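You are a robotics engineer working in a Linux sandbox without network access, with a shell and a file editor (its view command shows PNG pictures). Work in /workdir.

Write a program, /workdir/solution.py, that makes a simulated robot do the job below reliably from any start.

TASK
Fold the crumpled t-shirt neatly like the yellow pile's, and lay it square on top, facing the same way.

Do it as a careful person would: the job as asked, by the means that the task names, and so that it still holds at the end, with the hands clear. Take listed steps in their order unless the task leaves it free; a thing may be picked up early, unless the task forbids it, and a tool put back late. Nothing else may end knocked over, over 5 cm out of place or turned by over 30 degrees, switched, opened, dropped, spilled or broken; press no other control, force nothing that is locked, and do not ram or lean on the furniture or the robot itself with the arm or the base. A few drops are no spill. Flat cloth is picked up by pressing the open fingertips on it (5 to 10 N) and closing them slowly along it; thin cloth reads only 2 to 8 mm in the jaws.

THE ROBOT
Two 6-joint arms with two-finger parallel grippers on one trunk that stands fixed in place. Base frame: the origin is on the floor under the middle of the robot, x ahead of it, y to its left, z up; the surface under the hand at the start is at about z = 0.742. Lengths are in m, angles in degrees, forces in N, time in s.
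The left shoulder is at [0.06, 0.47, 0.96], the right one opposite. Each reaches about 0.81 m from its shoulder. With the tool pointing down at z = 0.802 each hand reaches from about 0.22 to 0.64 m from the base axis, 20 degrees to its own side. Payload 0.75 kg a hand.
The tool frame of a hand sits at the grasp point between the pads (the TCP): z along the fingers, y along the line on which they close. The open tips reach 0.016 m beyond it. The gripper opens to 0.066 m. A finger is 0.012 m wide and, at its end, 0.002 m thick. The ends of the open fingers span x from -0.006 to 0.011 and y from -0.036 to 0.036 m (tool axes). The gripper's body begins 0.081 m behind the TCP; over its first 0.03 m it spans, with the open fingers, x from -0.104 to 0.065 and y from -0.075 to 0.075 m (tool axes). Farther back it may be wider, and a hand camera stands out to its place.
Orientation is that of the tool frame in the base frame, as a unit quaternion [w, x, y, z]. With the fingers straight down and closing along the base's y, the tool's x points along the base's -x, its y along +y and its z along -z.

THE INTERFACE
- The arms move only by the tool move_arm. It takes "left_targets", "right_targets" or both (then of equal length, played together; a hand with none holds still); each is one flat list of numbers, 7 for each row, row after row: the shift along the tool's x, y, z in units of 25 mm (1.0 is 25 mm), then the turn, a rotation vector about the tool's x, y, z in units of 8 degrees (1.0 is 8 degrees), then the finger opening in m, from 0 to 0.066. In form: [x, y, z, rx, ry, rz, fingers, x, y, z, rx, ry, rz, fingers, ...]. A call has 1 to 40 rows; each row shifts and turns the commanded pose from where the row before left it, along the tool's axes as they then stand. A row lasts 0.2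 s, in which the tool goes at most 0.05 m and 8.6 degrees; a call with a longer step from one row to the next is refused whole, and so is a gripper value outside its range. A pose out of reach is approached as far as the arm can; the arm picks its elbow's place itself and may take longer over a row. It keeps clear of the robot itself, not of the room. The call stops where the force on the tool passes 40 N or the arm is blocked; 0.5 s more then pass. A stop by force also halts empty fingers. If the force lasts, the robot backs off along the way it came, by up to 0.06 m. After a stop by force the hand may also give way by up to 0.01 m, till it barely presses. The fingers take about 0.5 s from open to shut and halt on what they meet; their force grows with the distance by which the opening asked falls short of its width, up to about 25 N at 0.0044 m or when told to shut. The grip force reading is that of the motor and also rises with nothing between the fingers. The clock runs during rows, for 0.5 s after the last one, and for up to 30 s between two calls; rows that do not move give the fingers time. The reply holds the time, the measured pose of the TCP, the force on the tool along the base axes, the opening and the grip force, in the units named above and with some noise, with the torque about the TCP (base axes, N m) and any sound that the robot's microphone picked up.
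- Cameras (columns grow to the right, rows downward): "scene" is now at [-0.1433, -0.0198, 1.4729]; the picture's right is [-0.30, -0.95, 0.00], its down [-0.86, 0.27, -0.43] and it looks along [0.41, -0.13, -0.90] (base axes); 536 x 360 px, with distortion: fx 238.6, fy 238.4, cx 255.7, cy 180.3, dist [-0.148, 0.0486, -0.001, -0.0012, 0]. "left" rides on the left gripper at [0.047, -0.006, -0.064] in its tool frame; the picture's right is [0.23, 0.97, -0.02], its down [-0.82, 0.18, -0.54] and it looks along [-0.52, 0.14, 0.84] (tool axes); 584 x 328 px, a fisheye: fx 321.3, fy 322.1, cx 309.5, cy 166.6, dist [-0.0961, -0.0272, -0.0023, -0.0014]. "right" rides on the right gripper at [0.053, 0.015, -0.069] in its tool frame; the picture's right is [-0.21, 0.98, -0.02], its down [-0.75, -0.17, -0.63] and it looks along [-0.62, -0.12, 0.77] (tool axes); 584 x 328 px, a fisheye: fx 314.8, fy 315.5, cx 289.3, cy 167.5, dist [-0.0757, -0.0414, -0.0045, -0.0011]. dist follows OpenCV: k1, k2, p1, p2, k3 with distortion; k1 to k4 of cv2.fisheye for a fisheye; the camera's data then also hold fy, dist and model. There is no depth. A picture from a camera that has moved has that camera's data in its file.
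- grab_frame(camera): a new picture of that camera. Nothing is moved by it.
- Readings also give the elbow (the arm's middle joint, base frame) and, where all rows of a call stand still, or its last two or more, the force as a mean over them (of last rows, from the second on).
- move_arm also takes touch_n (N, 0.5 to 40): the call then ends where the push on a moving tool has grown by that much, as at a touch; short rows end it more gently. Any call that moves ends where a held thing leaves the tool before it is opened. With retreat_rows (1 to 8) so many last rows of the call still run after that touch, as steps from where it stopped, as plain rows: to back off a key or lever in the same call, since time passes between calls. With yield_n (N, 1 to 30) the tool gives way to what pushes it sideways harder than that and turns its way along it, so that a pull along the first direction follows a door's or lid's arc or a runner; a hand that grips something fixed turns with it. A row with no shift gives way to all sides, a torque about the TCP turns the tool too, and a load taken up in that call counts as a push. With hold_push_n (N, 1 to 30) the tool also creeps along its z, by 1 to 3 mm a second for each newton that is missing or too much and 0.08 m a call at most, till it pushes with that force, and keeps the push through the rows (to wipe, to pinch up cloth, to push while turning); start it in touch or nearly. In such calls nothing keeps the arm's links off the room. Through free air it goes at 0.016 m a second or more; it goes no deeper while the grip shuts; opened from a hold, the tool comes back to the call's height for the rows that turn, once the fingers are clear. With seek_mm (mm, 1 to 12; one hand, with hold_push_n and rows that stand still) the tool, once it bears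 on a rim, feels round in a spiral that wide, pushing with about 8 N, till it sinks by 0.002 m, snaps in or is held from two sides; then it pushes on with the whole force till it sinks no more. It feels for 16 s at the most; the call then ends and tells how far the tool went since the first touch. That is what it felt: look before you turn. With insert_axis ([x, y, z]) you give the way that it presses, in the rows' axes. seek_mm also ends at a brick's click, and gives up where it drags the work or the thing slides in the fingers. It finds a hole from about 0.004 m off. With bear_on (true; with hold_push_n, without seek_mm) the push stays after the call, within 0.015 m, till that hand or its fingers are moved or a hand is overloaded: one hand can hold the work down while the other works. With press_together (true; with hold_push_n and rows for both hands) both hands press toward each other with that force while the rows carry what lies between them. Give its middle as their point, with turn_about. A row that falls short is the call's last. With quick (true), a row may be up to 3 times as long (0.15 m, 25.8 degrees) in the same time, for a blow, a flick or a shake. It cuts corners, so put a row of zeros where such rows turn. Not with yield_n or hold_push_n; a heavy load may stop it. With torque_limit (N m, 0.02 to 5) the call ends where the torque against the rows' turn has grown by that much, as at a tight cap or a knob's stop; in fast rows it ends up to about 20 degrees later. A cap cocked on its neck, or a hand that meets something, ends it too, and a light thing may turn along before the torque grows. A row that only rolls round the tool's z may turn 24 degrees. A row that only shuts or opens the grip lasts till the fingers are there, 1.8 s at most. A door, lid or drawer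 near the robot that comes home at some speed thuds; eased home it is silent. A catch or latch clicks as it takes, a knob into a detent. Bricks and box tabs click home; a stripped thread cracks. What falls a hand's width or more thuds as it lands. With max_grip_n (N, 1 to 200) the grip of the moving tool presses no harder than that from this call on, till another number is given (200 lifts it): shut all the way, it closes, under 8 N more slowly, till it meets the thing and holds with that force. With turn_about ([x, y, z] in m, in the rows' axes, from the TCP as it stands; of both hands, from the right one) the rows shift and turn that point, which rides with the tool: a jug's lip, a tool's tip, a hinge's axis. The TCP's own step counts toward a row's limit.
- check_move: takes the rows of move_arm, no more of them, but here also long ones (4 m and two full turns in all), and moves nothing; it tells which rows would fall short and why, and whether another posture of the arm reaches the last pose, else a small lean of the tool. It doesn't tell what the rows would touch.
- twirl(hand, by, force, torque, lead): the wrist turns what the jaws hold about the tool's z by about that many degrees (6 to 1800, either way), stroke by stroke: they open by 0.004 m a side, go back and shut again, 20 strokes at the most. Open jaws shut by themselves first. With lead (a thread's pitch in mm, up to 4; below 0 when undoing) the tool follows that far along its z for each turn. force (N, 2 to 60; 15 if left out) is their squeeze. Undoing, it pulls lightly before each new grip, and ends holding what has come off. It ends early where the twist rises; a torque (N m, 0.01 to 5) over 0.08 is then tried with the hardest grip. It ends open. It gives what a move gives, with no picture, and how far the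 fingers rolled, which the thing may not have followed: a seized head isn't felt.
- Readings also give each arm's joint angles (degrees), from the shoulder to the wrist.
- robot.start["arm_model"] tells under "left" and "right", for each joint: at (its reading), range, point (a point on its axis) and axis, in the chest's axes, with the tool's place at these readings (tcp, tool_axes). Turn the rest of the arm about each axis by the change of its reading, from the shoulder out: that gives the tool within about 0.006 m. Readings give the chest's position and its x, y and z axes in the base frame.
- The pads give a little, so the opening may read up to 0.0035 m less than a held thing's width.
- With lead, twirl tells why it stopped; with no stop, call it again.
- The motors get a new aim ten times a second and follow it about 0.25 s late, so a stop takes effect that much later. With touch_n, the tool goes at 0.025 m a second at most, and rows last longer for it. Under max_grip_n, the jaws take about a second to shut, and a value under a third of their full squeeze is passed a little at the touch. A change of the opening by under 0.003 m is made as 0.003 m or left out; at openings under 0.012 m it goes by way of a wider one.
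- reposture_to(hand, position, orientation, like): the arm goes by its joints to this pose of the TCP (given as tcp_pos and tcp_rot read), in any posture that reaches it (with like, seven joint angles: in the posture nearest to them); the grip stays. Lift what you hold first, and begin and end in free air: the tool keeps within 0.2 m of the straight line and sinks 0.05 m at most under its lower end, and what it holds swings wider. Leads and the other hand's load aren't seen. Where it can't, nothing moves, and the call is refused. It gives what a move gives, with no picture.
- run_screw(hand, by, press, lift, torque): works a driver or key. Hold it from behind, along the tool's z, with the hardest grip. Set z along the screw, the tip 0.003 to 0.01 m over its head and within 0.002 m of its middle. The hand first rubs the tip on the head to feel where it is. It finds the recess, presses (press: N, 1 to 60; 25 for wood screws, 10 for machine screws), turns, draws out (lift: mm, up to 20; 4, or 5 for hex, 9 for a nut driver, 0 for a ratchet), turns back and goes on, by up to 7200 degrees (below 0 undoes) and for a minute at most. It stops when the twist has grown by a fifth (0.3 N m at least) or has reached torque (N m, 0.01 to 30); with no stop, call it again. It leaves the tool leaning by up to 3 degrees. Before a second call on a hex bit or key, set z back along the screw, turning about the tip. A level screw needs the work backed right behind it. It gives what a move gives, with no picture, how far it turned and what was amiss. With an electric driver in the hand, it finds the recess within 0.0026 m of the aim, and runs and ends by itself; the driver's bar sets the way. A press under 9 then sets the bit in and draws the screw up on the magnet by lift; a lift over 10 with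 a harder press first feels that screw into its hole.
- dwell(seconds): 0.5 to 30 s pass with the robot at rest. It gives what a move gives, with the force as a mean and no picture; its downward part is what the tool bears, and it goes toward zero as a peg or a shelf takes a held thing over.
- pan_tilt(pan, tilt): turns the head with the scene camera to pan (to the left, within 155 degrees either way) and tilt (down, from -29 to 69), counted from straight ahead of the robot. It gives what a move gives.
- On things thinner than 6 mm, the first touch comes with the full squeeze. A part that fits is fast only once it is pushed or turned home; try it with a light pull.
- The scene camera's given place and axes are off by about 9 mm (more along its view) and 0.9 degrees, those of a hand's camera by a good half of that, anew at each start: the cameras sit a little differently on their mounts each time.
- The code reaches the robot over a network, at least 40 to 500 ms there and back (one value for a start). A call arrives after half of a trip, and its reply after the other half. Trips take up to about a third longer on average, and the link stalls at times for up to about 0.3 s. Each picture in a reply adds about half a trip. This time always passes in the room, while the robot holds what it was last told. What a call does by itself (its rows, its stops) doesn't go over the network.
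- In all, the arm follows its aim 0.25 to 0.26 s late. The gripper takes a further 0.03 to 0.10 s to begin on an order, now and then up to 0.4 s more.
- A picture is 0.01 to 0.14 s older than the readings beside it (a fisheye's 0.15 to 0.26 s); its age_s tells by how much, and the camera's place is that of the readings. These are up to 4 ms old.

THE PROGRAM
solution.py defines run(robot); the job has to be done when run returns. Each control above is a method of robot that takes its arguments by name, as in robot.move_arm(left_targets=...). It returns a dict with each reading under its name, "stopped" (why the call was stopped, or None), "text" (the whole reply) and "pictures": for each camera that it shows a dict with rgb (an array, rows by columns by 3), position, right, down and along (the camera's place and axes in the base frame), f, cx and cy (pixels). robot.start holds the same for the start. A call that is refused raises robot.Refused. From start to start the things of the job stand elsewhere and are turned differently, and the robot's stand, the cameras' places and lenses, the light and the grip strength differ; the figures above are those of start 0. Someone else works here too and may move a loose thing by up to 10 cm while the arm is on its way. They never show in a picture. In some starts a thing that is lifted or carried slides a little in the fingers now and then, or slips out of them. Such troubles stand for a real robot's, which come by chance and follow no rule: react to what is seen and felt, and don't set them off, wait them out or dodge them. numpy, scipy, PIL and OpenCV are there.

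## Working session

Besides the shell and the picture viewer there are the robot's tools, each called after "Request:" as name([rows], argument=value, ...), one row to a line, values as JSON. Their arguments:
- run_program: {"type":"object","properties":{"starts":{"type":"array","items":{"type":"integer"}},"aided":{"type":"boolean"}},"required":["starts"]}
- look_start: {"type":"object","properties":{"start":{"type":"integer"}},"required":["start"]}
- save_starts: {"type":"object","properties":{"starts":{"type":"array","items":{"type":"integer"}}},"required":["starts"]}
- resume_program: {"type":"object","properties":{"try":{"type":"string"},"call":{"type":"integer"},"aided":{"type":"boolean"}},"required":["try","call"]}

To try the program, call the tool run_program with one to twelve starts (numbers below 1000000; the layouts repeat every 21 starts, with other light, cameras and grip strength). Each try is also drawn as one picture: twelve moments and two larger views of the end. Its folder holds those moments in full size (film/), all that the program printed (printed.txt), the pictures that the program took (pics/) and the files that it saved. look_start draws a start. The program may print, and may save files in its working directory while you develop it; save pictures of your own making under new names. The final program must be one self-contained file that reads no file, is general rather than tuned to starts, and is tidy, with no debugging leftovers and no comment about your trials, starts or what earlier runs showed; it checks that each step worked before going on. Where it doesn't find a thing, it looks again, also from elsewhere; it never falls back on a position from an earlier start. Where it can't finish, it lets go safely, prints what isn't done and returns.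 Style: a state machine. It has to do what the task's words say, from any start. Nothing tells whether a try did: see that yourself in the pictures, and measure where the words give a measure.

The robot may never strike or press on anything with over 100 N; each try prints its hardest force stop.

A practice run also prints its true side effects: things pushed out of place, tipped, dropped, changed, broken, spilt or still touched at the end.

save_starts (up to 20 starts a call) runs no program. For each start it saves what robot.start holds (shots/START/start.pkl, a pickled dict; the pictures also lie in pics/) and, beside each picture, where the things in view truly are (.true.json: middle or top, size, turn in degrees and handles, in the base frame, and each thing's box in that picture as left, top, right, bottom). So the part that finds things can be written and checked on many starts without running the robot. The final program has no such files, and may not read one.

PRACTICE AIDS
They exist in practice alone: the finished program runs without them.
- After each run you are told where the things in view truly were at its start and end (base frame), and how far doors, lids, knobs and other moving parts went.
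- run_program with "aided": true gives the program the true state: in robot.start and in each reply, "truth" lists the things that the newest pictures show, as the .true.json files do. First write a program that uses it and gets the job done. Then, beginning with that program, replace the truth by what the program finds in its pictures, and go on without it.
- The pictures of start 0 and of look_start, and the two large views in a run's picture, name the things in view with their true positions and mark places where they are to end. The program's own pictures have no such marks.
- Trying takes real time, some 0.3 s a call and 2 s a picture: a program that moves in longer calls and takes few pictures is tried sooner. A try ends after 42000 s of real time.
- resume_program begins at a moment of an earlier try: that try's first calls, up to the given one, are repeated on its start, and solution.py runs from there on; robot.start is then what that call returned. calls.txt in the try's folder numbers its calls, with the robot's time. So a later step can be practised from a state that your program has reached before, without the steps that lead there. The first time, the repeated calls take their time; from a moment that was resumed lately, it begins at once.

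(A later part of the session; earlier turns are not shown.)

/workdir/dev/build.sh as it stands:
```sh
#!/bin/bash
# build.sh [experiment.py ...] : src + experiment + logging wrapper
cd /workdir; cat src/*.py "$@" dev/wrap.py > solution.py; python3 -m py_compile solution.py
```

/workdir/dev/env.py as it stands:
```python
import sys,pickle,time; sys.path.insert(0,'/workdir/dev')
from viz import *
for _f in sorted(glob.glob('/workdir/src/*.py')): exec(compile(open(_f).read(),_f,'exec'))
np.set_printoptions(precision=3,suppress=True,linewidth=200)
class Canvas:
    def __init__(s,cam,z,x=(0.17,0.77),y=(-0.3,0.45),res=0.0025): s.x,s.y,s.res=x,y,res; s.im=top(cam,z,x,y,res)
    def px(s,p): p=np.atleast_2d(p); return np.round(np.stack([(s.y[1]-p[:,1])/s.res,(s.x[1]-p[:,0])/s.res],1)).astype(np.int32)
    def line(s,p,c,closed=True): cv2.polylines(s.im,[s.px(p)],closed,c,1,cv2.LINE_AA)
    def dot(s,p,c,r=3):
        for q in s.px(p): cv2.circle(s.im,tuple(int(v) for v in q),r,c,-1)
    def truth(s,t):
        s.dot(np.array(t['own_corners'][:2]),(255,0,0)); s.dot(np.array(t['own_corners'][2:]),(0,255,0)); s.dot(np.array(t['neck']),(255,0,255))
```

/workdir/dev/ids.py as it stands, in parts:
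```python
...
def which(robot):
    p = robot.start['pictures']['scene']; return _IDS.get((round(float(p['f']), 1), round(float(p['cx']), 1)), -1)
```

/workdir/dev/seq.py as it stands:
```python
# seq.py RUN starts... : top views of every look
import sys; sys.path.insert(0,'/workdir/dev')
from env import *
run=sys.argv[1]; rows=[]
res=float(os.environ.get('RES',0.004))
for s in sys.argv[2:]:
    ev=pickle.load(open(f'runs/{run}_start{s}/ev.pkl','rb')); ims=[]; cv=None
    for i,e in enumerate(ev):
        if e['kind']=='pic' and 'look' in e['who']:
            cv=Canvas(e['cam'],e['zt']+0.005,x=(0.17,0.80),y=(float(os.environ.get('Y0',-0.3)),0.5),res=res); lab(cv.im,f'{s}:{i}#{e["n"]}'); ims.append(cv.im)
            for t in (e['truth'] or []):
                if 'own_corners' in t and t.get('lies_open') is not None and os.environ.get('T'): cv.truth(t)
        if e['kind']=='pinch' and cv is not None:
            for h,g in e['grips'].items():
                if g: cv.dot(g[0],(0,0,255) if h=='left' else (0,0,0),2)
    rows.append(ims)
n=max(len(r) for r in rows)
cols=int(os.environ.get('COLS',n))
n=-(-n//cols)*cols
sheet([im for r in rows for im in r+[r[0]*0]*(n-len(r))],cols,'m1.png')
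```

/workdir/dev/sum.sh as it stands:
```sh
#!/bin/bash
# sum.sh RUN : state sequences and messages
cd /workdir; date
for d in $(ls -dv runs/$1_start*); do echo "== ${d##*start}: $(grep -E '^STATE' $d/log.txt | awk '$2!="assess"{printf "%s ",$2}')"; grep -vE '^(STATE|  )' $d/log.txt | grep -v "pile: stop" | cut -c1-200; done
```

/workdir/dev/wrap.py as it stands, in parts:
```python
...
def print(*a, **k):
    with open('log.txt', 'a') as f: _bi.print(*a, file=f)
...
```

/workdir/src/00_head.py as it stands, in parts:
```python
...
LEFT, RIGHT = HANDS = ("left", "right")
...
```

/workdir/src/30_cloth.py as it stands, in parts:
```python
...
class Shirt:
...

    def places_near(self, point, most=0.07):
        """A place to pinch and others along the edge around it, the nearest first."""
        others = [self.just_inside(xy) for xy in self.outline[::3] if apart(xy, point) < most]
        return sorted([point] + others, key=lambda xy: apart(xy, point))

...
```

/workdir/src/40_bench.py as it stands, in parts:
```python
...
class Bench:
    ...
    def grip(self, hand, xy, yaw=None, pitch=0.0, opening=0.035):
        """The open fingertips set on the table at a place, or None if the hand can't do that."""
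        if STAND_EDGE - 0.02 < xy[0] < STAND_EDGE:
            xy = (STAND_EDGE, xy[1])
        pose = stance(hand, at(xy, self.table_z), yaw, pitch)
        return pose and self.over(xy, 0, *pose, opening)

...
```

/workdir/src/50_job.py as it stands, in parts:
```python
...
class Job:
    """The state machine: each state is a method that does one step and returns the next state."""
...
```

View /workdir/m1.png

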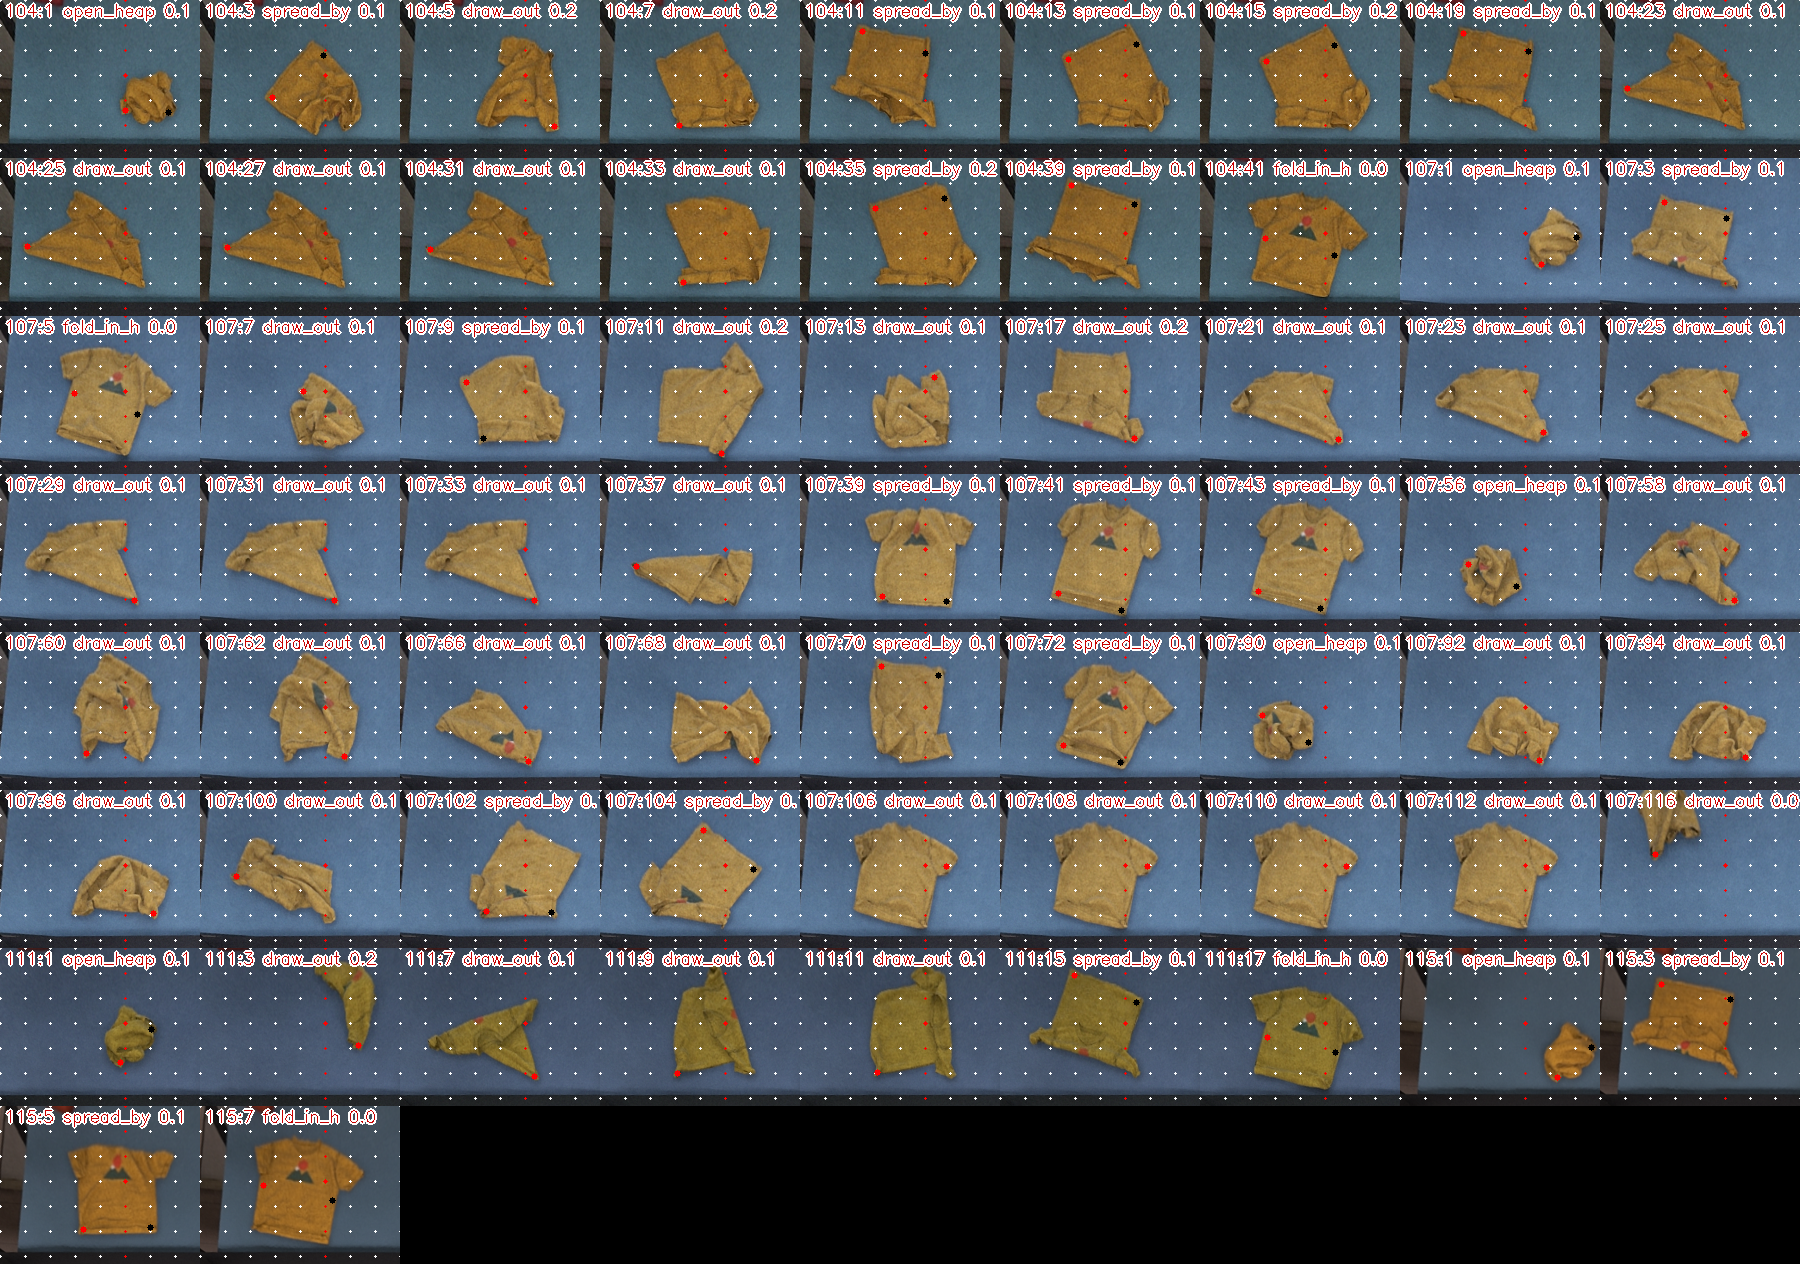

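```bash
cd /workdir && sed -i 's/def places_near(self, point, most=0.07)/def places_near(self, point)/; s/if apart(xy, point) < most\]/if apart(xy, point) < 0.1]/' src/30_cloth.py && cat dev/x1.py dev/mkids.py; cut -c1-300 dev/ids.py; ls shots
```

```text
LIMITS = dict(draw_out=3, fold_onto_pile=3, recover=8)
def tug_sleeves(self):
    b, arms = self.bench, self.bench.arms
    starts, ends = self.tugs
    b.go({h: [changed(g, z=g[2] + 0.10)] for h, g in starts.items()}, **BRISK)
    b.go({h: [changed(g, z=g[2] + 0.03)] for h, g in starts.items()})
    lag = {h: starts[h][2] + 0.03 - arms.tip(h)[2] for h in HANDS}
    b.go({h: [changed(g, z=g[2] + 0.004 + lag[h])] for h, g in starts.items()}, speed=0.08)
    arms.move({h: [arms.goal[h], arms.goal[h], changed(arms.goal[h], xy=ends[h])] for h in HANDS}, speed=0.08, hold_push_n=3)
    arms.resume_from_readings(HANDS)
    b.withdraw(HANDS)
    return self.assess
Job.tug_sleeves = tug_sleeves
_ph = Job.plan_half_fold
def _ph2(self, shirt):
    if shirt.waist(0.2) is not None and self.visits['tug_sleeves'] < 1:
        local = shirt.sun.local(shirt.outline)
        if np.ptp(local[:, 1]) < 1.9 * CUFF[1]:
            starts, ends = {}, {}
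            for h, side in zip(HANDS, (1, -1)):
                i = (local[:, 1] * side).argmax(); xy = shirt.just_inside(shirt.outline[i], 0.028)
                ends[h] = xy + (0.255 - local[i, 1] * side) * direction(shirt.sun.facing + 90 * side)
                starts[h] = self.bench.grip(h, xy, opening=0.025)
            self.tugs = starts, ends; self.spreads = 2
            if all(g is not None for g in starts.values()): return self.tug_sleeves
    return _ph(self, shirt)
_r0 = run
def run(robot):
    key = which(robot)
    print('KEY', key)
    if key in (42, 53, 54, 57): Job.plan_half_fold = _ph2
    if key in (22, 24, 25):
        ds = Bench.disorder
        def once(s, top):
            d = ds(s, top); Bench.disorder = ds; print('FORCED REDO'); return 5.0
        Bench.disorder = once
    if key == 21:
        ft = Job.feel_table
        def feel_table(s):
            r = ft(s); a = s.bench.arms
            s.bench.go({LEFT: [changed(a.goal[LEFT], z=0.9)]})
            try: a.reposture(LEFT, PARKED[LEFT]); print('REPOSTURE', a.tip(LEFT), a.reading['text'][:600])
            except Setback as e: print('REPOSTURE', e)
            return r
        Job.feel_table = feel_table
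    if key == 2:
        c = Bench.carry
        def carry(s, *a, **k):
            c(s, *a, **k)
            if _JOB[0].ridged: s.picture()
        Bench.carry = carry
    _r0(robot)
import glob,pickle
ids={}
for d in glob.glob('/workdir/shots/*'):
    p=pickle.load(open(d+'/start.pkl','rb'))['pictures']['scene']; ids[(round(float(p['f']),1),round(float(p['cx']),1))]=int(d.split('/')[-1])
open('/workdir/dev/ids.py','w').write(f"_IDS = {ids}\ndef which(robot):\n    p = robot.start['pictures']['scene']; return _IDS.get((round(float(p['f']), 1), round(float(p['cx']), 1)), -1)\n")
print(len(ids))
_IDS = {(240.5, 252.8): 3, (327.2, 262.5): 54, (304.4, 263.2): 33, (233.3, 282.4): 8, (232.0, 255.3): 42, (250.0, 252.0): 5, (311.7, 269.2): 17, (320.2, 278.7): 21, (314.0, 276.4): 9, (284.1, 282.6): 2, (268.2, 274.0): 57, (333.3, 270.8): 11, (233.9, 264.6): 25, (275.8, 273.9): 13, (289.2, 266.2): 6
def which(robot):
    p = robot.start['pictures']['scene']; return _IDS.get((round(float(p['f']), 1), round(float(p['cx']), 1)), -1)
0
1
10
102
103
104
107
11
111
115
119
12
13
14
15
16
17
18
19
2
20
21
22
23
24
25
3
32
33
36
4
41
42
44
5
53
54
57
6
62
7
8
9
```

```bash
cd /workdir && python3 dev/mkids.py && cat > dev/x4.py <<'EOF'
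LIMITS = dict(draw_out=4, fold_onto_pile=2, recover=8, spread_by_hem=7, open_heap=5)
_r0 = run
def run(robot):
    key = which(robot)
    print('KEY', key)
    if key in (3, 5, 8, 13):
        pu = Job.plan_unfolding
        def once(s, shirt):
            Job.plan_unfolding = pu; s.grips = {LEFT: s.bench.grip(LEFT, shirt.centre)}; return s.fetch
        Job.plan_unfolding = once
    _r0(robot)
EOF
dev/build.sh dev/ids.py dev/x4.py && r=036_1 && python3 dev/mock.py $r:0 $r:1 $r:3 $r:5 $r:7 $r:8 $r:9 $r:10 $r:12 $r:12 $r:13 $r:14 $r:14 | grep -v "^  "
```

```text
43
KEY 0
STATE assess call 2 wall 0
STATE open_heap call 3 wall 1
STATE assess call 16 wall 1
STATE spread_by_hem call 18 wall 1
STATE assess call 26 wall 1
STATE fold_in_half call 28 wall 2
STATE assess call 36 wall 2
HALVED 0.59 (array([0.42 , 0.176]), -58.2, array([0.213, 0.185]), array([-0.01,  0.  ]))
STATE bring_pile call 38 wall 2
PUSH 180 0.33 len 0.11 aim [ 0.387 -0.298] 13 miss [-0.01  -0.004] 4.0 skew 2.8 []
STATE bring_pile call 44 wall 2
PUSH 90 0.6 len 0.18 aim [ 0.378 -0.127] -11 miss [-0.004 -0.002] -1.8 skew 1.5 []
STATE assess call 50 wall 3
HALVED 0.59 (array([0.42 , 0.177]), -58.0, array([0.213, 0.186]), array([-0.01,  0.  ]))
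STATE fold_onto_pile call 51 wall 3
STATE inspect call 61 wall 3
DISORDER 0.38 (array([-0.009,  0.002]), 0) []
STATE smooth call 63 wall 3
STATE inspect call 65 wall 3
DISORDER 0.38 (array([-0.009,  0.002]), 0) []
STATE return_pile call 67 wall 3
PUSH -90 0.99 len 0.2 aim [ 0.419 -0.319] 19 miss [-0.011  0.008] 0.3 skew 1.8 []
STATE return_pile call 73 wall 4
PUSH 0 0.5 len 0.1 aim [ 0.5   -0.291] -2 miss [ 0.004 -0.005] -0.5 skew 1.4 []
STATE return_pile call 79 wall 4
STATE inspect call 79 wall 4
DISORDER 0.24 (array([-0.009,  0.002]), 0) []
The shirt lies folded on the pile.
```

Request:
run_program(starts=[2,19,20,23,41,44,62,107,3,5,8,13], aided=true)

```text
start 2: the program ran to its end; ended at 517 s after 263 calls; force stops 0; side effects: none; picture: runs/046_start2/film.png
truly, at the start (base frame, m): yellow souvenir t-shirt middle [0.459, -0.115, 0.768], its own corners (two of the hem, then the upper outer ends) [[0.394, -0.113, 0.741], [0.443, -0.19, 0.741], [0.479, -0.209, 0.741], [0.396, -0.045, 0.741]], the middle of its top edge [0.561, -0.11, 0.741], 20% lying open; folded yellow t-shirt middle [0.445, -0.505, 0.771], turned -88.0 degrees; folded yellow t-shirt middle [0.458, -0.496, 0.75], turned -90.0 degrees
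truly, at the end (base frame, m): yellow souvenir t-shirt middle [0.48, 0.161, 0.75], its own corners (two of the hem, then the upper outer ends) [[0.305, 0.021, 0.751], [0.334, 0.171, 0.741], [0.421, 0.127, 0.764], [0.632, 0.018, 0.745]], the middle of its top edge [0.645, 0.227, 0.767], 54% lying open; folded yellow t-shirt middle [0.437, -0.507, 0.771], turned -89.0 degrees; folded yellow t-shirt middle [0.447, -0.504, 0.75], turned -89.0 degrees

start 19: the program ran to its end; ended at 195 s after 107 calls; force stops 0; side effects: none; picture: runs/046_start19/film.png
truly, at the start (base frame, m): yellow souvenir t-shirt middle [0.427, -0.122, 0.771], its own corners (two of the hem, then the upper outer ends) [[0.37, -0.088, 0.745], [0.376, -0.18, 0.745], [0.398, -0.214, 0.744], [0.405, -0.031, 0.744]], the middle of its top edge [0.518, -0.167, 0.745], 21% lying open; folded yellow t-shirt middle [0.304, -0.479, 0.774], turned -103.0 degrees; folded yellow t-shirt middle [0.314, -0.483, 0.753], turned -106.0 degrees
truly, at the end (base frame, m): yellow souvenir t-shirt middle [0.317, -0.478, 0.795], its own corners (two of the hem, then the upper outer ends) [[0.399, -0.48, 0.786], [0.374, -0.56, 0.792], [0.345, -0.467, 0.793], [0.333, -0.511, 0.786]], the middle of its top edge [0.43, -0.497, 0.786], 30% lying open; folded yellow t-shirt middle [0.324, -0.48, 0.774], turned -105.0 degrees; folded yellow t-shirt middle [0.335, -0.489, 0.753], turned -105.0 degrees

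start 20: the program ran to its end; ended at 172 s after 97 calls; force stops 0; side effects: none; picture: runs/046_start20/film.png
truly, at the start (base frame, m): yellow souvenir t-shirt middle [0.39, -0.095, 0.766], its own corners (two of the hem, then the upper outer ends) [[0.34, -0.052, 0.74], [0.329, -0.143, 0.74], [0.345, -0.181, 0.739], [0.385, -0.002, 0.739]], the middle of its top edge [0.471, -0.156, 0.74], 20% lying open; folded yellow t-shirt middle [0.42, -0.518, 0.769], turned -60.0 degrees; folded yellow t-shirt middle [0.426, -0.513, 0.748], turned -63.0 degrees
truly, at the end (base frame, m): yellow souvenir t-shirt middle [0.421, -0.512, 0.791], its own corners (two of the hem, then the upper outer ends) [[0.479, -0.443, 0.781], [0.506, -0.479, 0.781], [0.427, -0.477, 0.793], [0.452, -0.505, 0.78]], the middle of its top edge [0.524, -0.464, 0.784], 30% lying open; folded yellow t-shirt middle [0.432, -0.508, 0.769], turned -61.0 degrees; folded yellow t-shirt middle [0.438, -0.504, 0.748], turned -61.0 degrees

start 23: the program ran to its end; ended at 174 s after 103 calls; force stops 0; side effects: none; picture: runs/046_start23/film.png
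truly, at the start (base frame, m): yellow souvenir t-shirt middle [0.459, -0.115, 0.768], its own corners (two of the hem, then the upper outer ends) [[0.394, -0.113, 0.741], [0.443, -0.19, 0.741], [0.479, -0.209, 0.741], [0.396, -0.045, 0.741]], the middle of its top edge [0.561, -0.11, 0.741], 20% lying open; folded yellow t-shirt middle [0.445, -0.505, 0.771], turned -88.0 degrees; folded yellow t-shirt middle [0.458, -0.496, 0.75], turned -90.0 degrees
truly, at the end (base frame, m): yellow souvenir t-shirt middle [0.421, -0.516, 0.792], its own corners (two of the hem, then the upper outer ends) [[0.494, -0.5, 0.783], [0.485, -0.539, 0.792], [0.44, -0.486, 0.792], [0.442, -0.548, 0.782]], the middle of its top edge [0.546, -0.506, 0.785], 30% lying open; folded yellow t-shirt middle [0.443, -0.51, 0.771], turned -89.0 degrees; folded yellow t-shirt middle [0.453, -0.506, 0.75], turned -89.0 degrees

start 41: the program ran to its end; ended at 210 s after 107 calls; force stops 0; side effects: none; picture: runs/046_start41/film.png
truly, at the start (base frame, m): yellow souvenir t-shirt middle [0.39, -0.095, 0.766], its own corners (two of the hem, then the upper outer ends) [[0.34, -0.052, 0.74], [0.329, -0.143, 0.74], [0.345, -0.181, 0.739], [0.385, -0.002, 0.739]], the middle of its top edge [0.471, -0.156, 0.74], 20% lying open; folded yellow t-shirt middle [0.42, -0.518, 0.769], turned -60.0 degrees; folded yellow t-shirt middle [0.426, -0.513, 0.748], turned -63.0 degrees
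truly, at the end (base frame, m): yellow souvenir t-shirt middle [0.413, -0.52, 0.789], its own corners (two of the hem, then the upper outer ends) [[0.478, -0.427, 0.781], [0.482, -0.502, 0.791], [0.423, -0.475, 0.788], [0.437, -0.523, 0.781]], the middle of its top edge [0.512, -0.464, 0.782], 31% lying open; folded yellow t-shirt middle [0.428, -0.514, 0.769], turned -60.0 degrees; folded yellow t-shirt middle [0.431, -0.505, 0.748], turned -60.0 degrees

start 44: the program ran to its end; ended at 233 s after 109 calls; force stops 0; side effects: none; picture: runs/046_start44/film.png
truly, at the start (base frame, m): yellow souvenir t-shirt middle [0.459, -0.115, 0.768], its own corners (two of the hem, then the upper outer ends) [[0.394, -0.113, 0.741], [0.443, -0.19, 0.741], [0.479, -0.209, 0.741], [0.396, -0.046, 0.741]], the middle of its top edge [0.561, -0.11, 0.741], 20% lying open; folded yellow t-shirt middle [0.445, -0.505, 0.771], turned -88.0 degrees; folded yellow t-shirt middle [0.457, -0.497, 0.75], turned -90.0 degrees
truly, at the end (base frame, m): yellow souvenir t-shirt middle [0.415, -0.518, 0.794], its own corners (two of the hem, then the upper outer ends) [[0.451, -0.525, 0.787], [0.497, -0.546, 0.786], [0.449, -0.492, 0.799], [0.447, -0.556, 0.782]], the middle of its top edge [0.546, -0.493, 0.783], 31% lying open; folded yellow t-shirt middle [0.439, -0.509, 0.771], turned -83.0 degrees; folded yellow t-shirt middle [0.449, -0.503, 0.75], turned -84.0 degrees

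start 62: the program ran to its end; ended at 176 s after 97 calls; force stops 0; side effects: none; picture: runs/046_start62/film.png
truly, at the start (base frame, m): yellow souvenir t-shirt middle [0.39, -0.095, 0.766], its own corners (two of the hem, then the upper outer ends) [[0.34, -0.052, 0.74], [0.329, -0.143, 0.74], [0.345, -0.181, 0.739], [0.385, -0.002, 0.739]], the middle of its top edge [0.471, -0.156, 0.74], 20% lying open; folded yellow t-shirt middle [0.42, -0.518, 0.769], turned -60.0 degrees; folded yellow t-shirt middle [0.426, -0.513, 0.748], turned -63.0 degrees
truly, at the end (base frame, m): yellow souvenir t-shirt middle [0.413, -0.514, 0.79], its own corners (two of the hem, then the upper outer ends) [[0.47, -0.488, 0.782], [0.543, -0.541, 0.781], [0.422, -0.492, 0.789], [0.464, -0.516, 0.781]], the middle of its top edge [0.516, -0.458, 0.781], 31% lying open; folded yellow t-shirt middle [0.427, -0.508, 0.769], turned -61.0 degrees; folded yellow t-shirt middle [0.432, -0.507, 0.748], turned -61.0 degrees

start 107: the program ran to its end; ended at 327 s after 172 calls; force stops 0; side effects: none; picture: runs/046_start107/film.png
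truly, at the start (base frame, m): yellow souvenir t-shirt middle [0.459, -0.115, 0.768], its own corners (two of the hem, then the upper outer ends) [[0.394, -0.113, 0.741], [0.443, -0.19, 0.741], [0.479, -0.209, 0.741], [0.396, -0.045, 0.741]], the middle of its top edge [0.561, -0.11, 0.741], 20% lying open; folded yellow t-shirt middle [0.445, -0.505, 0.771], turned -88.0 degrees; folded yellow t-shirt middle [0.458, -0.496, 0.75], turned -90.0 degrees
truly, at the end (base frame, m): yellow souvenir t-shirt middle [0.457, 0.121, 0.747], its own corners (two of the hem, then the upper outer ends) [[0.283, -0.079, 0.754], [0.547, 0.05, 0.754], [0.451, 0.396, 0.765], [0.585, -0.058, 0.752]], the middle of its top edge [0.595, 0.201, 0.741], 62% lying open; folded yellow t-shirt middle [0.444, -0.511, 0.771], turned -86.0 degrees; folded yellow t-shirt middle [0.456, -0.505, 0.75], turned -87.0 degrees

start 3: the program ran to its end; ended at 230 s after 126 calls; force stops 0; side effects: none; picture: runs/046_start3/film.png
truly, at the start (base frame, m): yellow souvenir t-shirt middle [0.492, -0.047, 0.765], its own corners (two of the hem, then the upper outer ends) [[0.428, -0.035, 0.739], [0.464, -0.119, 0.739], [0.496, -0.144, 0.738], [0.441, 0.031, 0.738]], the middle of its top edge [0.593, -0.059, 0.739], 21% lying open
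truly, at the end (base frame, m): yellow souvenir t-shirt middle [0.46, 0.157, 0.743], its own corners (two of the hem, then the upper outer ends) [[0.532, 0.094, 0.744], [0.285, -0.045, 0.751], [0.632, -0.002, 0.742], [0.452, 0.326, 0.744]], the middle of its top edge [0.601, 0.257, 0.739], 67% lying open; folded yellow t-shirt middle [0.543, -0.426, 0.768], turned -88.0 degrees

start 5: the program ran to its end; ended at 316 s after 136 calls; force stops 0; side effects: none; picture: runs/046_start5/film.png
truly, at the start (base frame, m): yellow souvenir t-shirt middle [0.392, -0.124, 0.76], its own corners (two of the hem, then the upper outer ends) [[0.342, -0.082, 0.734], [0.333, -0.174, 0.734], [0.35, -0.211, 0.733], [0.385, -0.031, 0.733]], the middle of its top edge [0.476, -0.182, 0.734], 21% lying open; folded yellow t-shirt middle [0.386, -0.427, 0.763], turned -93.0 degrees; folded yellow t-shirt middle [0.396, -0.427, 0.742], turned -96.0 degrees
truly, at the end (base frame, m): yellow souvenir t-shirt middle [0.423, 0.122, 0.742], its own corners (two of the hem, then the upper outer ends) [[0.545, 0.342, 0.744], [0.468, 0.307, 0.734], [0.43, -0.036, 0.733], [0.564, 0.003, 0.746]], the middle of its top edge [0.314, -0.037, 0.745], 52% lying open; folded yellow t-shirt middle [0.386, -0.427, 0.763], turned -93.0 degrees; folded yellow t-shirt middle [0.396, -0.427, 0.742], turned -96.0 degrees

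start 8: the program ran to its end; ended at 247 s after 126 calls; force stops 0; side effects: none; picture: runs/046_start8/film.png
truly, at the start (base frame, m): yellow souvenir t-shirt middle [0.403, 0.071, 0.76], its own corners (two of the hem, then the upper outer ends) [[0.339, 0.062, 0.734], [0.4, -0.006, 0.734], [0.439, -0.019, 0.733], [0.33, 0.129, 0.733]], the middle of its top edge [0.503, 0.092, 0.734], 20% lying open; folded yellow t-shirt middle [0.424, -0.266, 0.763], turned -56.0 degrees; folded yellow t-shirt middle [0.429, -0.261, 0.742], turned -59.0 degrees
truly, at the end (base frame, m): yellow souvenir t-shirt middle [0.459, 0.133, 0.739], its own corners (two of the hem, then the upper outer ends) [[0.49, 0.06, 0.734], [0.294, -0.071, 0.75], [0.616, -0.029, 0.733], [0.436, 0.343, 0.761]], the middle of its top edge [0.614, 0.227, 0.734], 71% lying open

start 13: the program ran to its end; ended at 366 s after 189 calls; force stops 0; side effects: none; picture: runs/046_start13/film.png
truly, at the start (base frame, m): yellow souvenir t-shirt middle [0.305, 0.049, 0.759], its own corners (two of the hem, then the upper outer ends) [[0.244, 0.071, 0.733], [0.266, -0.018, 0.733], [0.295, -0.047, 0.733], [0.267, 0.134, 0.733]], the middle of its top edge [0.404, 0.022, 0.733], 20% lying open; folded yellow t-shirt middle [0.463, -0.258, 0.763], turned -100.0 degrees; folded yellow t-shirt middle [0.473, -0.259, 0.741], turned -102.0 degrees
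truly, at the end (base frame, m): yellow souvenir t-shirt middle [0.443, -0.253, 0.785], its own corners (two of the hem, then the upper outer ends) [[0.536, -0.239, 0.778], [0.494, -0.326, 0.788], [0.492, -0.224, 0.782], [0.459, -0.289, 0.774]], the middle of its top edge [0.556, -0.271, 0.776], 29% lying open
```

```bash
cd /workdir && dev/sum.sh 046 | grep -v "^PUSH" | cut -c1-420; COLS=10 RES=0.0042 python3 dev/seq.py 046 3 5 8 13
```

```text
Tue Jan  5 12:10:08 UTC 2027
== 2: survey feel_table open_heap spread_by_hem fold_in_half recover fold_in_half bring_pile bring_pile bring_pile fold_onto_pile inspect clear_pile fetch return_pile return_pile return_pile open_heap recover draw_out stretch draw_out stretch spread_by_hem fold_in_half bring_pile bring_pile fold_onto_pile inspect clear_pile fetch return_pile return_pile return_pile draw_out recover draw_out stretch draw_out 
KEY 2
fold_in_half: a pinch came up empty
HALVED 0.58 (array([0.446, 0.13 ]), -67.7, array([0.227, 0.191]), array([ 0.005, -0.   ]))
HALVED 0.58 (array([0.446, 0.13 ]), -67.7, array([0.227, 0.186]), array([0.005, 0.   ]))
DISORDER 1.63 (array([-0.006, -0.01 ]), 11) (np.float64(0.037), [[-169, 55], [-121, -116], [97, -85], [74, 88]])
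inspect: the shirt does not lie square on the pile
open_heap: a move fell short (stopped in row 8 (right hand): the held thing left the tool; the commanded pose is now the measured one)
HALVED 0.56 (array([0.436, 0.136]), -68.6, array([0.222, 0.191]), array([0.001, 0.   ]))
HALVED 0.56 (array([0.435, 0.136]), -68.6, array([0.222, 0.185]), array([0.002, 0.   ]))
DISORDER inf None (np.float64(0.042), [[-157, 60], [-110, -114], [88, -92], [75, 87]])
inspect: the shirt does not lie square on the pile
draw_out: a pinch came up empty
Not done: the shirt does not lie folded on the pile (dev limit draw_out).
== 3: survey feel_table fetch open_heap recover open_heap recover open_heap recover draw_out stretch draw_out stretch draw_out stretch draw_out stretch draw_out 
KEY 3
open_heap: a pinch came up empty
open_heap: a pinch came up empty
open_heap: a pinch came up empty
Not done: the shirt does not lie folded on the pile (dev limit draw_out).
== 5: survey feel_table fetch open_heap recover open_heap open_heap draw_out stretch draw_out stretch draw_out stretch draw_out stretch draw_out 
KEY 5
open_heap: a pinch came up empty
Not done: the shirt does not lie folded on the pile (dev limit draw_out).
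== 8: survey feel_table fetch open_heap recover open_heap recover open_heap recover draw_out stretch draw_out stretch draw_out stretch draw_out stretch draw_out 
KEY 8
open_heap: a pinch came up empty
open_heap: a pinch came up empty
open_heap: a pinch came up empty
Not done: the shirt does not lie folded on the pile (dev limit draw_out).
== 13: survey feel_table fetch open_heap recover recover draw_out stretch draw_out stretch draw_out stretch draw_out stretch spread_by_hem fold_in_half bring_pile bring_pile fold_onto_pile inspect smooth inspect return_pile return_pile return_pile return_pile return_pile return_pile inspect 
KEY 13
open_heap: a move fell short (out of reach)
recover: a move fell short (out of reach)
HALVED 0.57 (array([0.424, 0.14 ]), -71.9, array([0.216, 0.187]), array([-0.,  0.]))
HALVED 0.57 (array([0.424, 0.14 ]), -71.9, array([0.216, 0.186]), array([-0.001, -0.   ]))
DISORDER 0.35 (array([-0.008,  0.007]), 1) (np.float64(0.038), [[-114, -91], [84, -92], [73, 103], [-131, 79]])
DISORDER 0.45 (array([-0.011, -0.003]), 3) (np.float64(0.032), [[-116, -105], [81, -99], [76, 94], [-132, 77]])
DISORDER 0.28 (array([-0.011, -0.003]), 3) (np.float64(0.034), [[-117, -103], [83, -101], [73, 95], [-131, 75]])
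The shirt lies folded on the pile.
== 19: survey feel_table open_heap spread_by_hem spread_by_hem fold_in_half bring_pile bring_pile fold_onto_pile inspect smooth inspect return_pile return_pile return_pile inspect 
KEY 19
HALVED 0.54 (array([0.424, 0.134]), -68.6, array([0.226, 0.189]), array([ 0.003, -0.   ]))
HALVED 0.54 (array([0.424, 0.134]), -68.7, array([0.226, 0.187]), array([ 0.003, -0.   ]))
DISORDER 0.25 (array([ 0.005, -0.001]), -1) (np.float64(0.039), [[-93, -93], [93, -98], [102, 92], [-105, 84]])
DISORDER 0.49 (array([0.005, 0.002]), 0) (np.float64(0.035), [[-96, -105], [94, -100], [102, 92], [-105, 84]])
DISORDER 0.28 (array([0.005, 0.   ]), 0) (np.float64(0.034), [[-100, -102], [90, -103], [103, 89], [-103, 87]])
The shirt lies folded on the pile.
== 20: survey feel_table open_heap spread_by_hem fold_in_half bring_pile bring_pile fold_onto_pile inspect smooth inspect return_pile return_pile return_pile inspect 
KEY 20
HALVED 0.58 (array([0.445, 0.141]), -67.1, array([0.219, 0.183]), array([-0.003,  0.   ]))
HALVED 0.58 (array([0.444, 0.14 ]), -67.1, array([0.219, 0.184]), array([-0.003,  0.   ]))
DISORDER 0.42 (array([-0.002, -0.011]), 0) (np.float64(0.036), [[-112, -86], [92, -96], [92, 90], [-115, 91]])
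DISORDER 0.39 (array([-0.005, -0.01 ]), 1) (np.float64(0.035), [[-112, -94], [91, -100], [92, 89], [-115, 91]])
DISORDER 0.25 (array([-0.005, -0.01 ]), 1) (np.float64(0.034), [[-116, 89], [-111, -96], [92, -99], [92, 90]])
The shirt lies folded on the pile.
== 23: survey feel_table open_heap spread_by_hem fold_in_half bring_pile bring_pile bring_pile fold_onto_pile inspect smooth inspect return_pile return_pile return_pile inspect 
KEY 23
HALVED 0.57 (array([0.444, 0.123]), -68.4, array([0.233, 0.192]), array([0.002, 0.   ]))
HALVED 0.57 (array([0.445, 0.124]), -68.4, array([0.233, 0.187]), array([0.002, 0.   ]))
DISORDER 0.37 (array([-0.005, -0.003]), 2) (np.float64(0.037), [[-112, -108], [85, -101], [85, 79], [-121, 74]])
DISORDER 0.61 (array([-0.007, -0.007]), 3) (np.float64(0.032), [[-111, -118], [92, -96], [74, 84], [-122, 73]])
DISORDER 0.53 (array([-0.007, -0.007]), 2) (np.float64(0.032), [[-131, 82], [-121, -107], [84, -85], [76, 86]])
The shirt lies folded on the pile.
== 41: survey feel_table open_heap spread_by_hem spread_by_hem fold_in_half bring_pile bring_pile fold_onto_pile inspect smooth inspect return_pile return_pile return_pile inspect 
KEY 41
HALVED 0.55 (array([0.452, 0.133]), -69.8, array([0.228, 0.186]), array([-0.005, -0.   ]))
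HALVED 0.55 (array([0.451, 0.133]), -69.8, array([0.228, 0.186]), array([-0.005, -0.   ]))
DISORDER 0.53 (array([-0.004, -0.002]), 0) (np.float64(0.033), [[-118, -81], [91, -98], [94, 93], [-117, 88]])
DISORDER 0.49 (array([-0.009, -0.005]), 0) (np.float64(0.033), [[-117, -93], [92, -97], [93, 93], [-117, 90]])
DISORDER 0.24 (array([-0.007, -0.006]), 0) (np.float64(0.032), [[-118, 88], [-119, -94], [89, -102], [92, 88]])
The shirt lies folded on the pile.
== 44: survey feel_table open_heap spread_by_hem fold_in_half bring_pile bring_pile bring_pile fold_onto_pile inspect smooth inspect return_pile return_pile return_pile return_pile inspect 
KEY 44
HALVED 0.58 (array([0.432, 0.12 ]), -68.9, array([0.232, 0.192]), array([ 0.003, -0.   ]))
HALVED 0.58 (array([0.432, 0.12 ]), -68.9, array([0.232, 0.187]), array([0.004, 0.   ]))
DISORDER 0.31 (array([0.002, 0.   ]), 1) (np.float64(0.039), [[-129, 67], [-124, -95], [90, -100], [88, 82]])
DISORDER 0.69 (array([ 0.   , -0.007]), 0) (np.float64(0.036), [[-117, -115], [89, -113], [93, 74], [-127, 64]])
DISORDER 0.59 (array([ 0.   , -0.007]), 0) (np.float64(0.036), [[-135, 77], [-122, -101], [84, -97], [85, 89]])
The shirt lies folded on the pile.
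== 62: survey feel_table open_heap spread_by_hem fold_in_half bring_pile bring_pile fold_onto_pile inspect smooth inspect return_pile return_pile return_pile inspect 
KEY 62
HALVED 0.59 (array([0.423, 0.133]), -67.4, array([0.224, 0.185]), array([ 0.002, -0.   ]))
HALVED 0.59 (array([0.423, 0.133]), -67.4, array([0.224, 0.186]), array([0.002, 0.   ]))
DISORDER 0.35 (array([ 0.003, -0.003]), 1) (np.float64(0.035), [[-115, -82], [86, -91], [84, 102], [-122, 80]])
DISORDER 0.35 (array([ 0.   , -0.001]), 0) (np.float64(0.035), [[-114, -88], [83, -101], [84, 102], [-122, 80]])
DISORDER 0.11 (array([ 0.001, -0.002]), 0) (np.float64(0.035), [[-121, 85], [-116, -84], [81, -99], [83, 102]])
The shirt lies folded on the pile.
== 107: survey feel_table open_heap spread_by_hem fold_in_half bring_pile bring_pile fold_onto_pile inspect clear_pile fetch return_pile return_pile return_pile return_pile draw_out stretch draw_out stretch draw_out recover recover recover draw_out stretch draw_out 
KEY 107
HALVED 0.54 (array([0.426, 0.122]), -69.2, array([0.222, 0.192]), array([-0.001, -0.   ]))
HALVED 0.54 (array([0.426, 0.122]), -69.2, array([0.222, 0.186]), array([-0., -0.]))
DISORDER 2.81 (array([-0.004, -0.003]), 2) (np.float64(0.041), [[-193, -45], [79, -103], [89, 86], [-212, 80]])
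inspect: the shirt does not lie square on the pile
draw_out: a move fell short (out of reach)
recover: a move fell short (out of reach)
assess: a hand did not rise
Not done: the shirt does not lie folded on the pile (dev limit draw_out).
```

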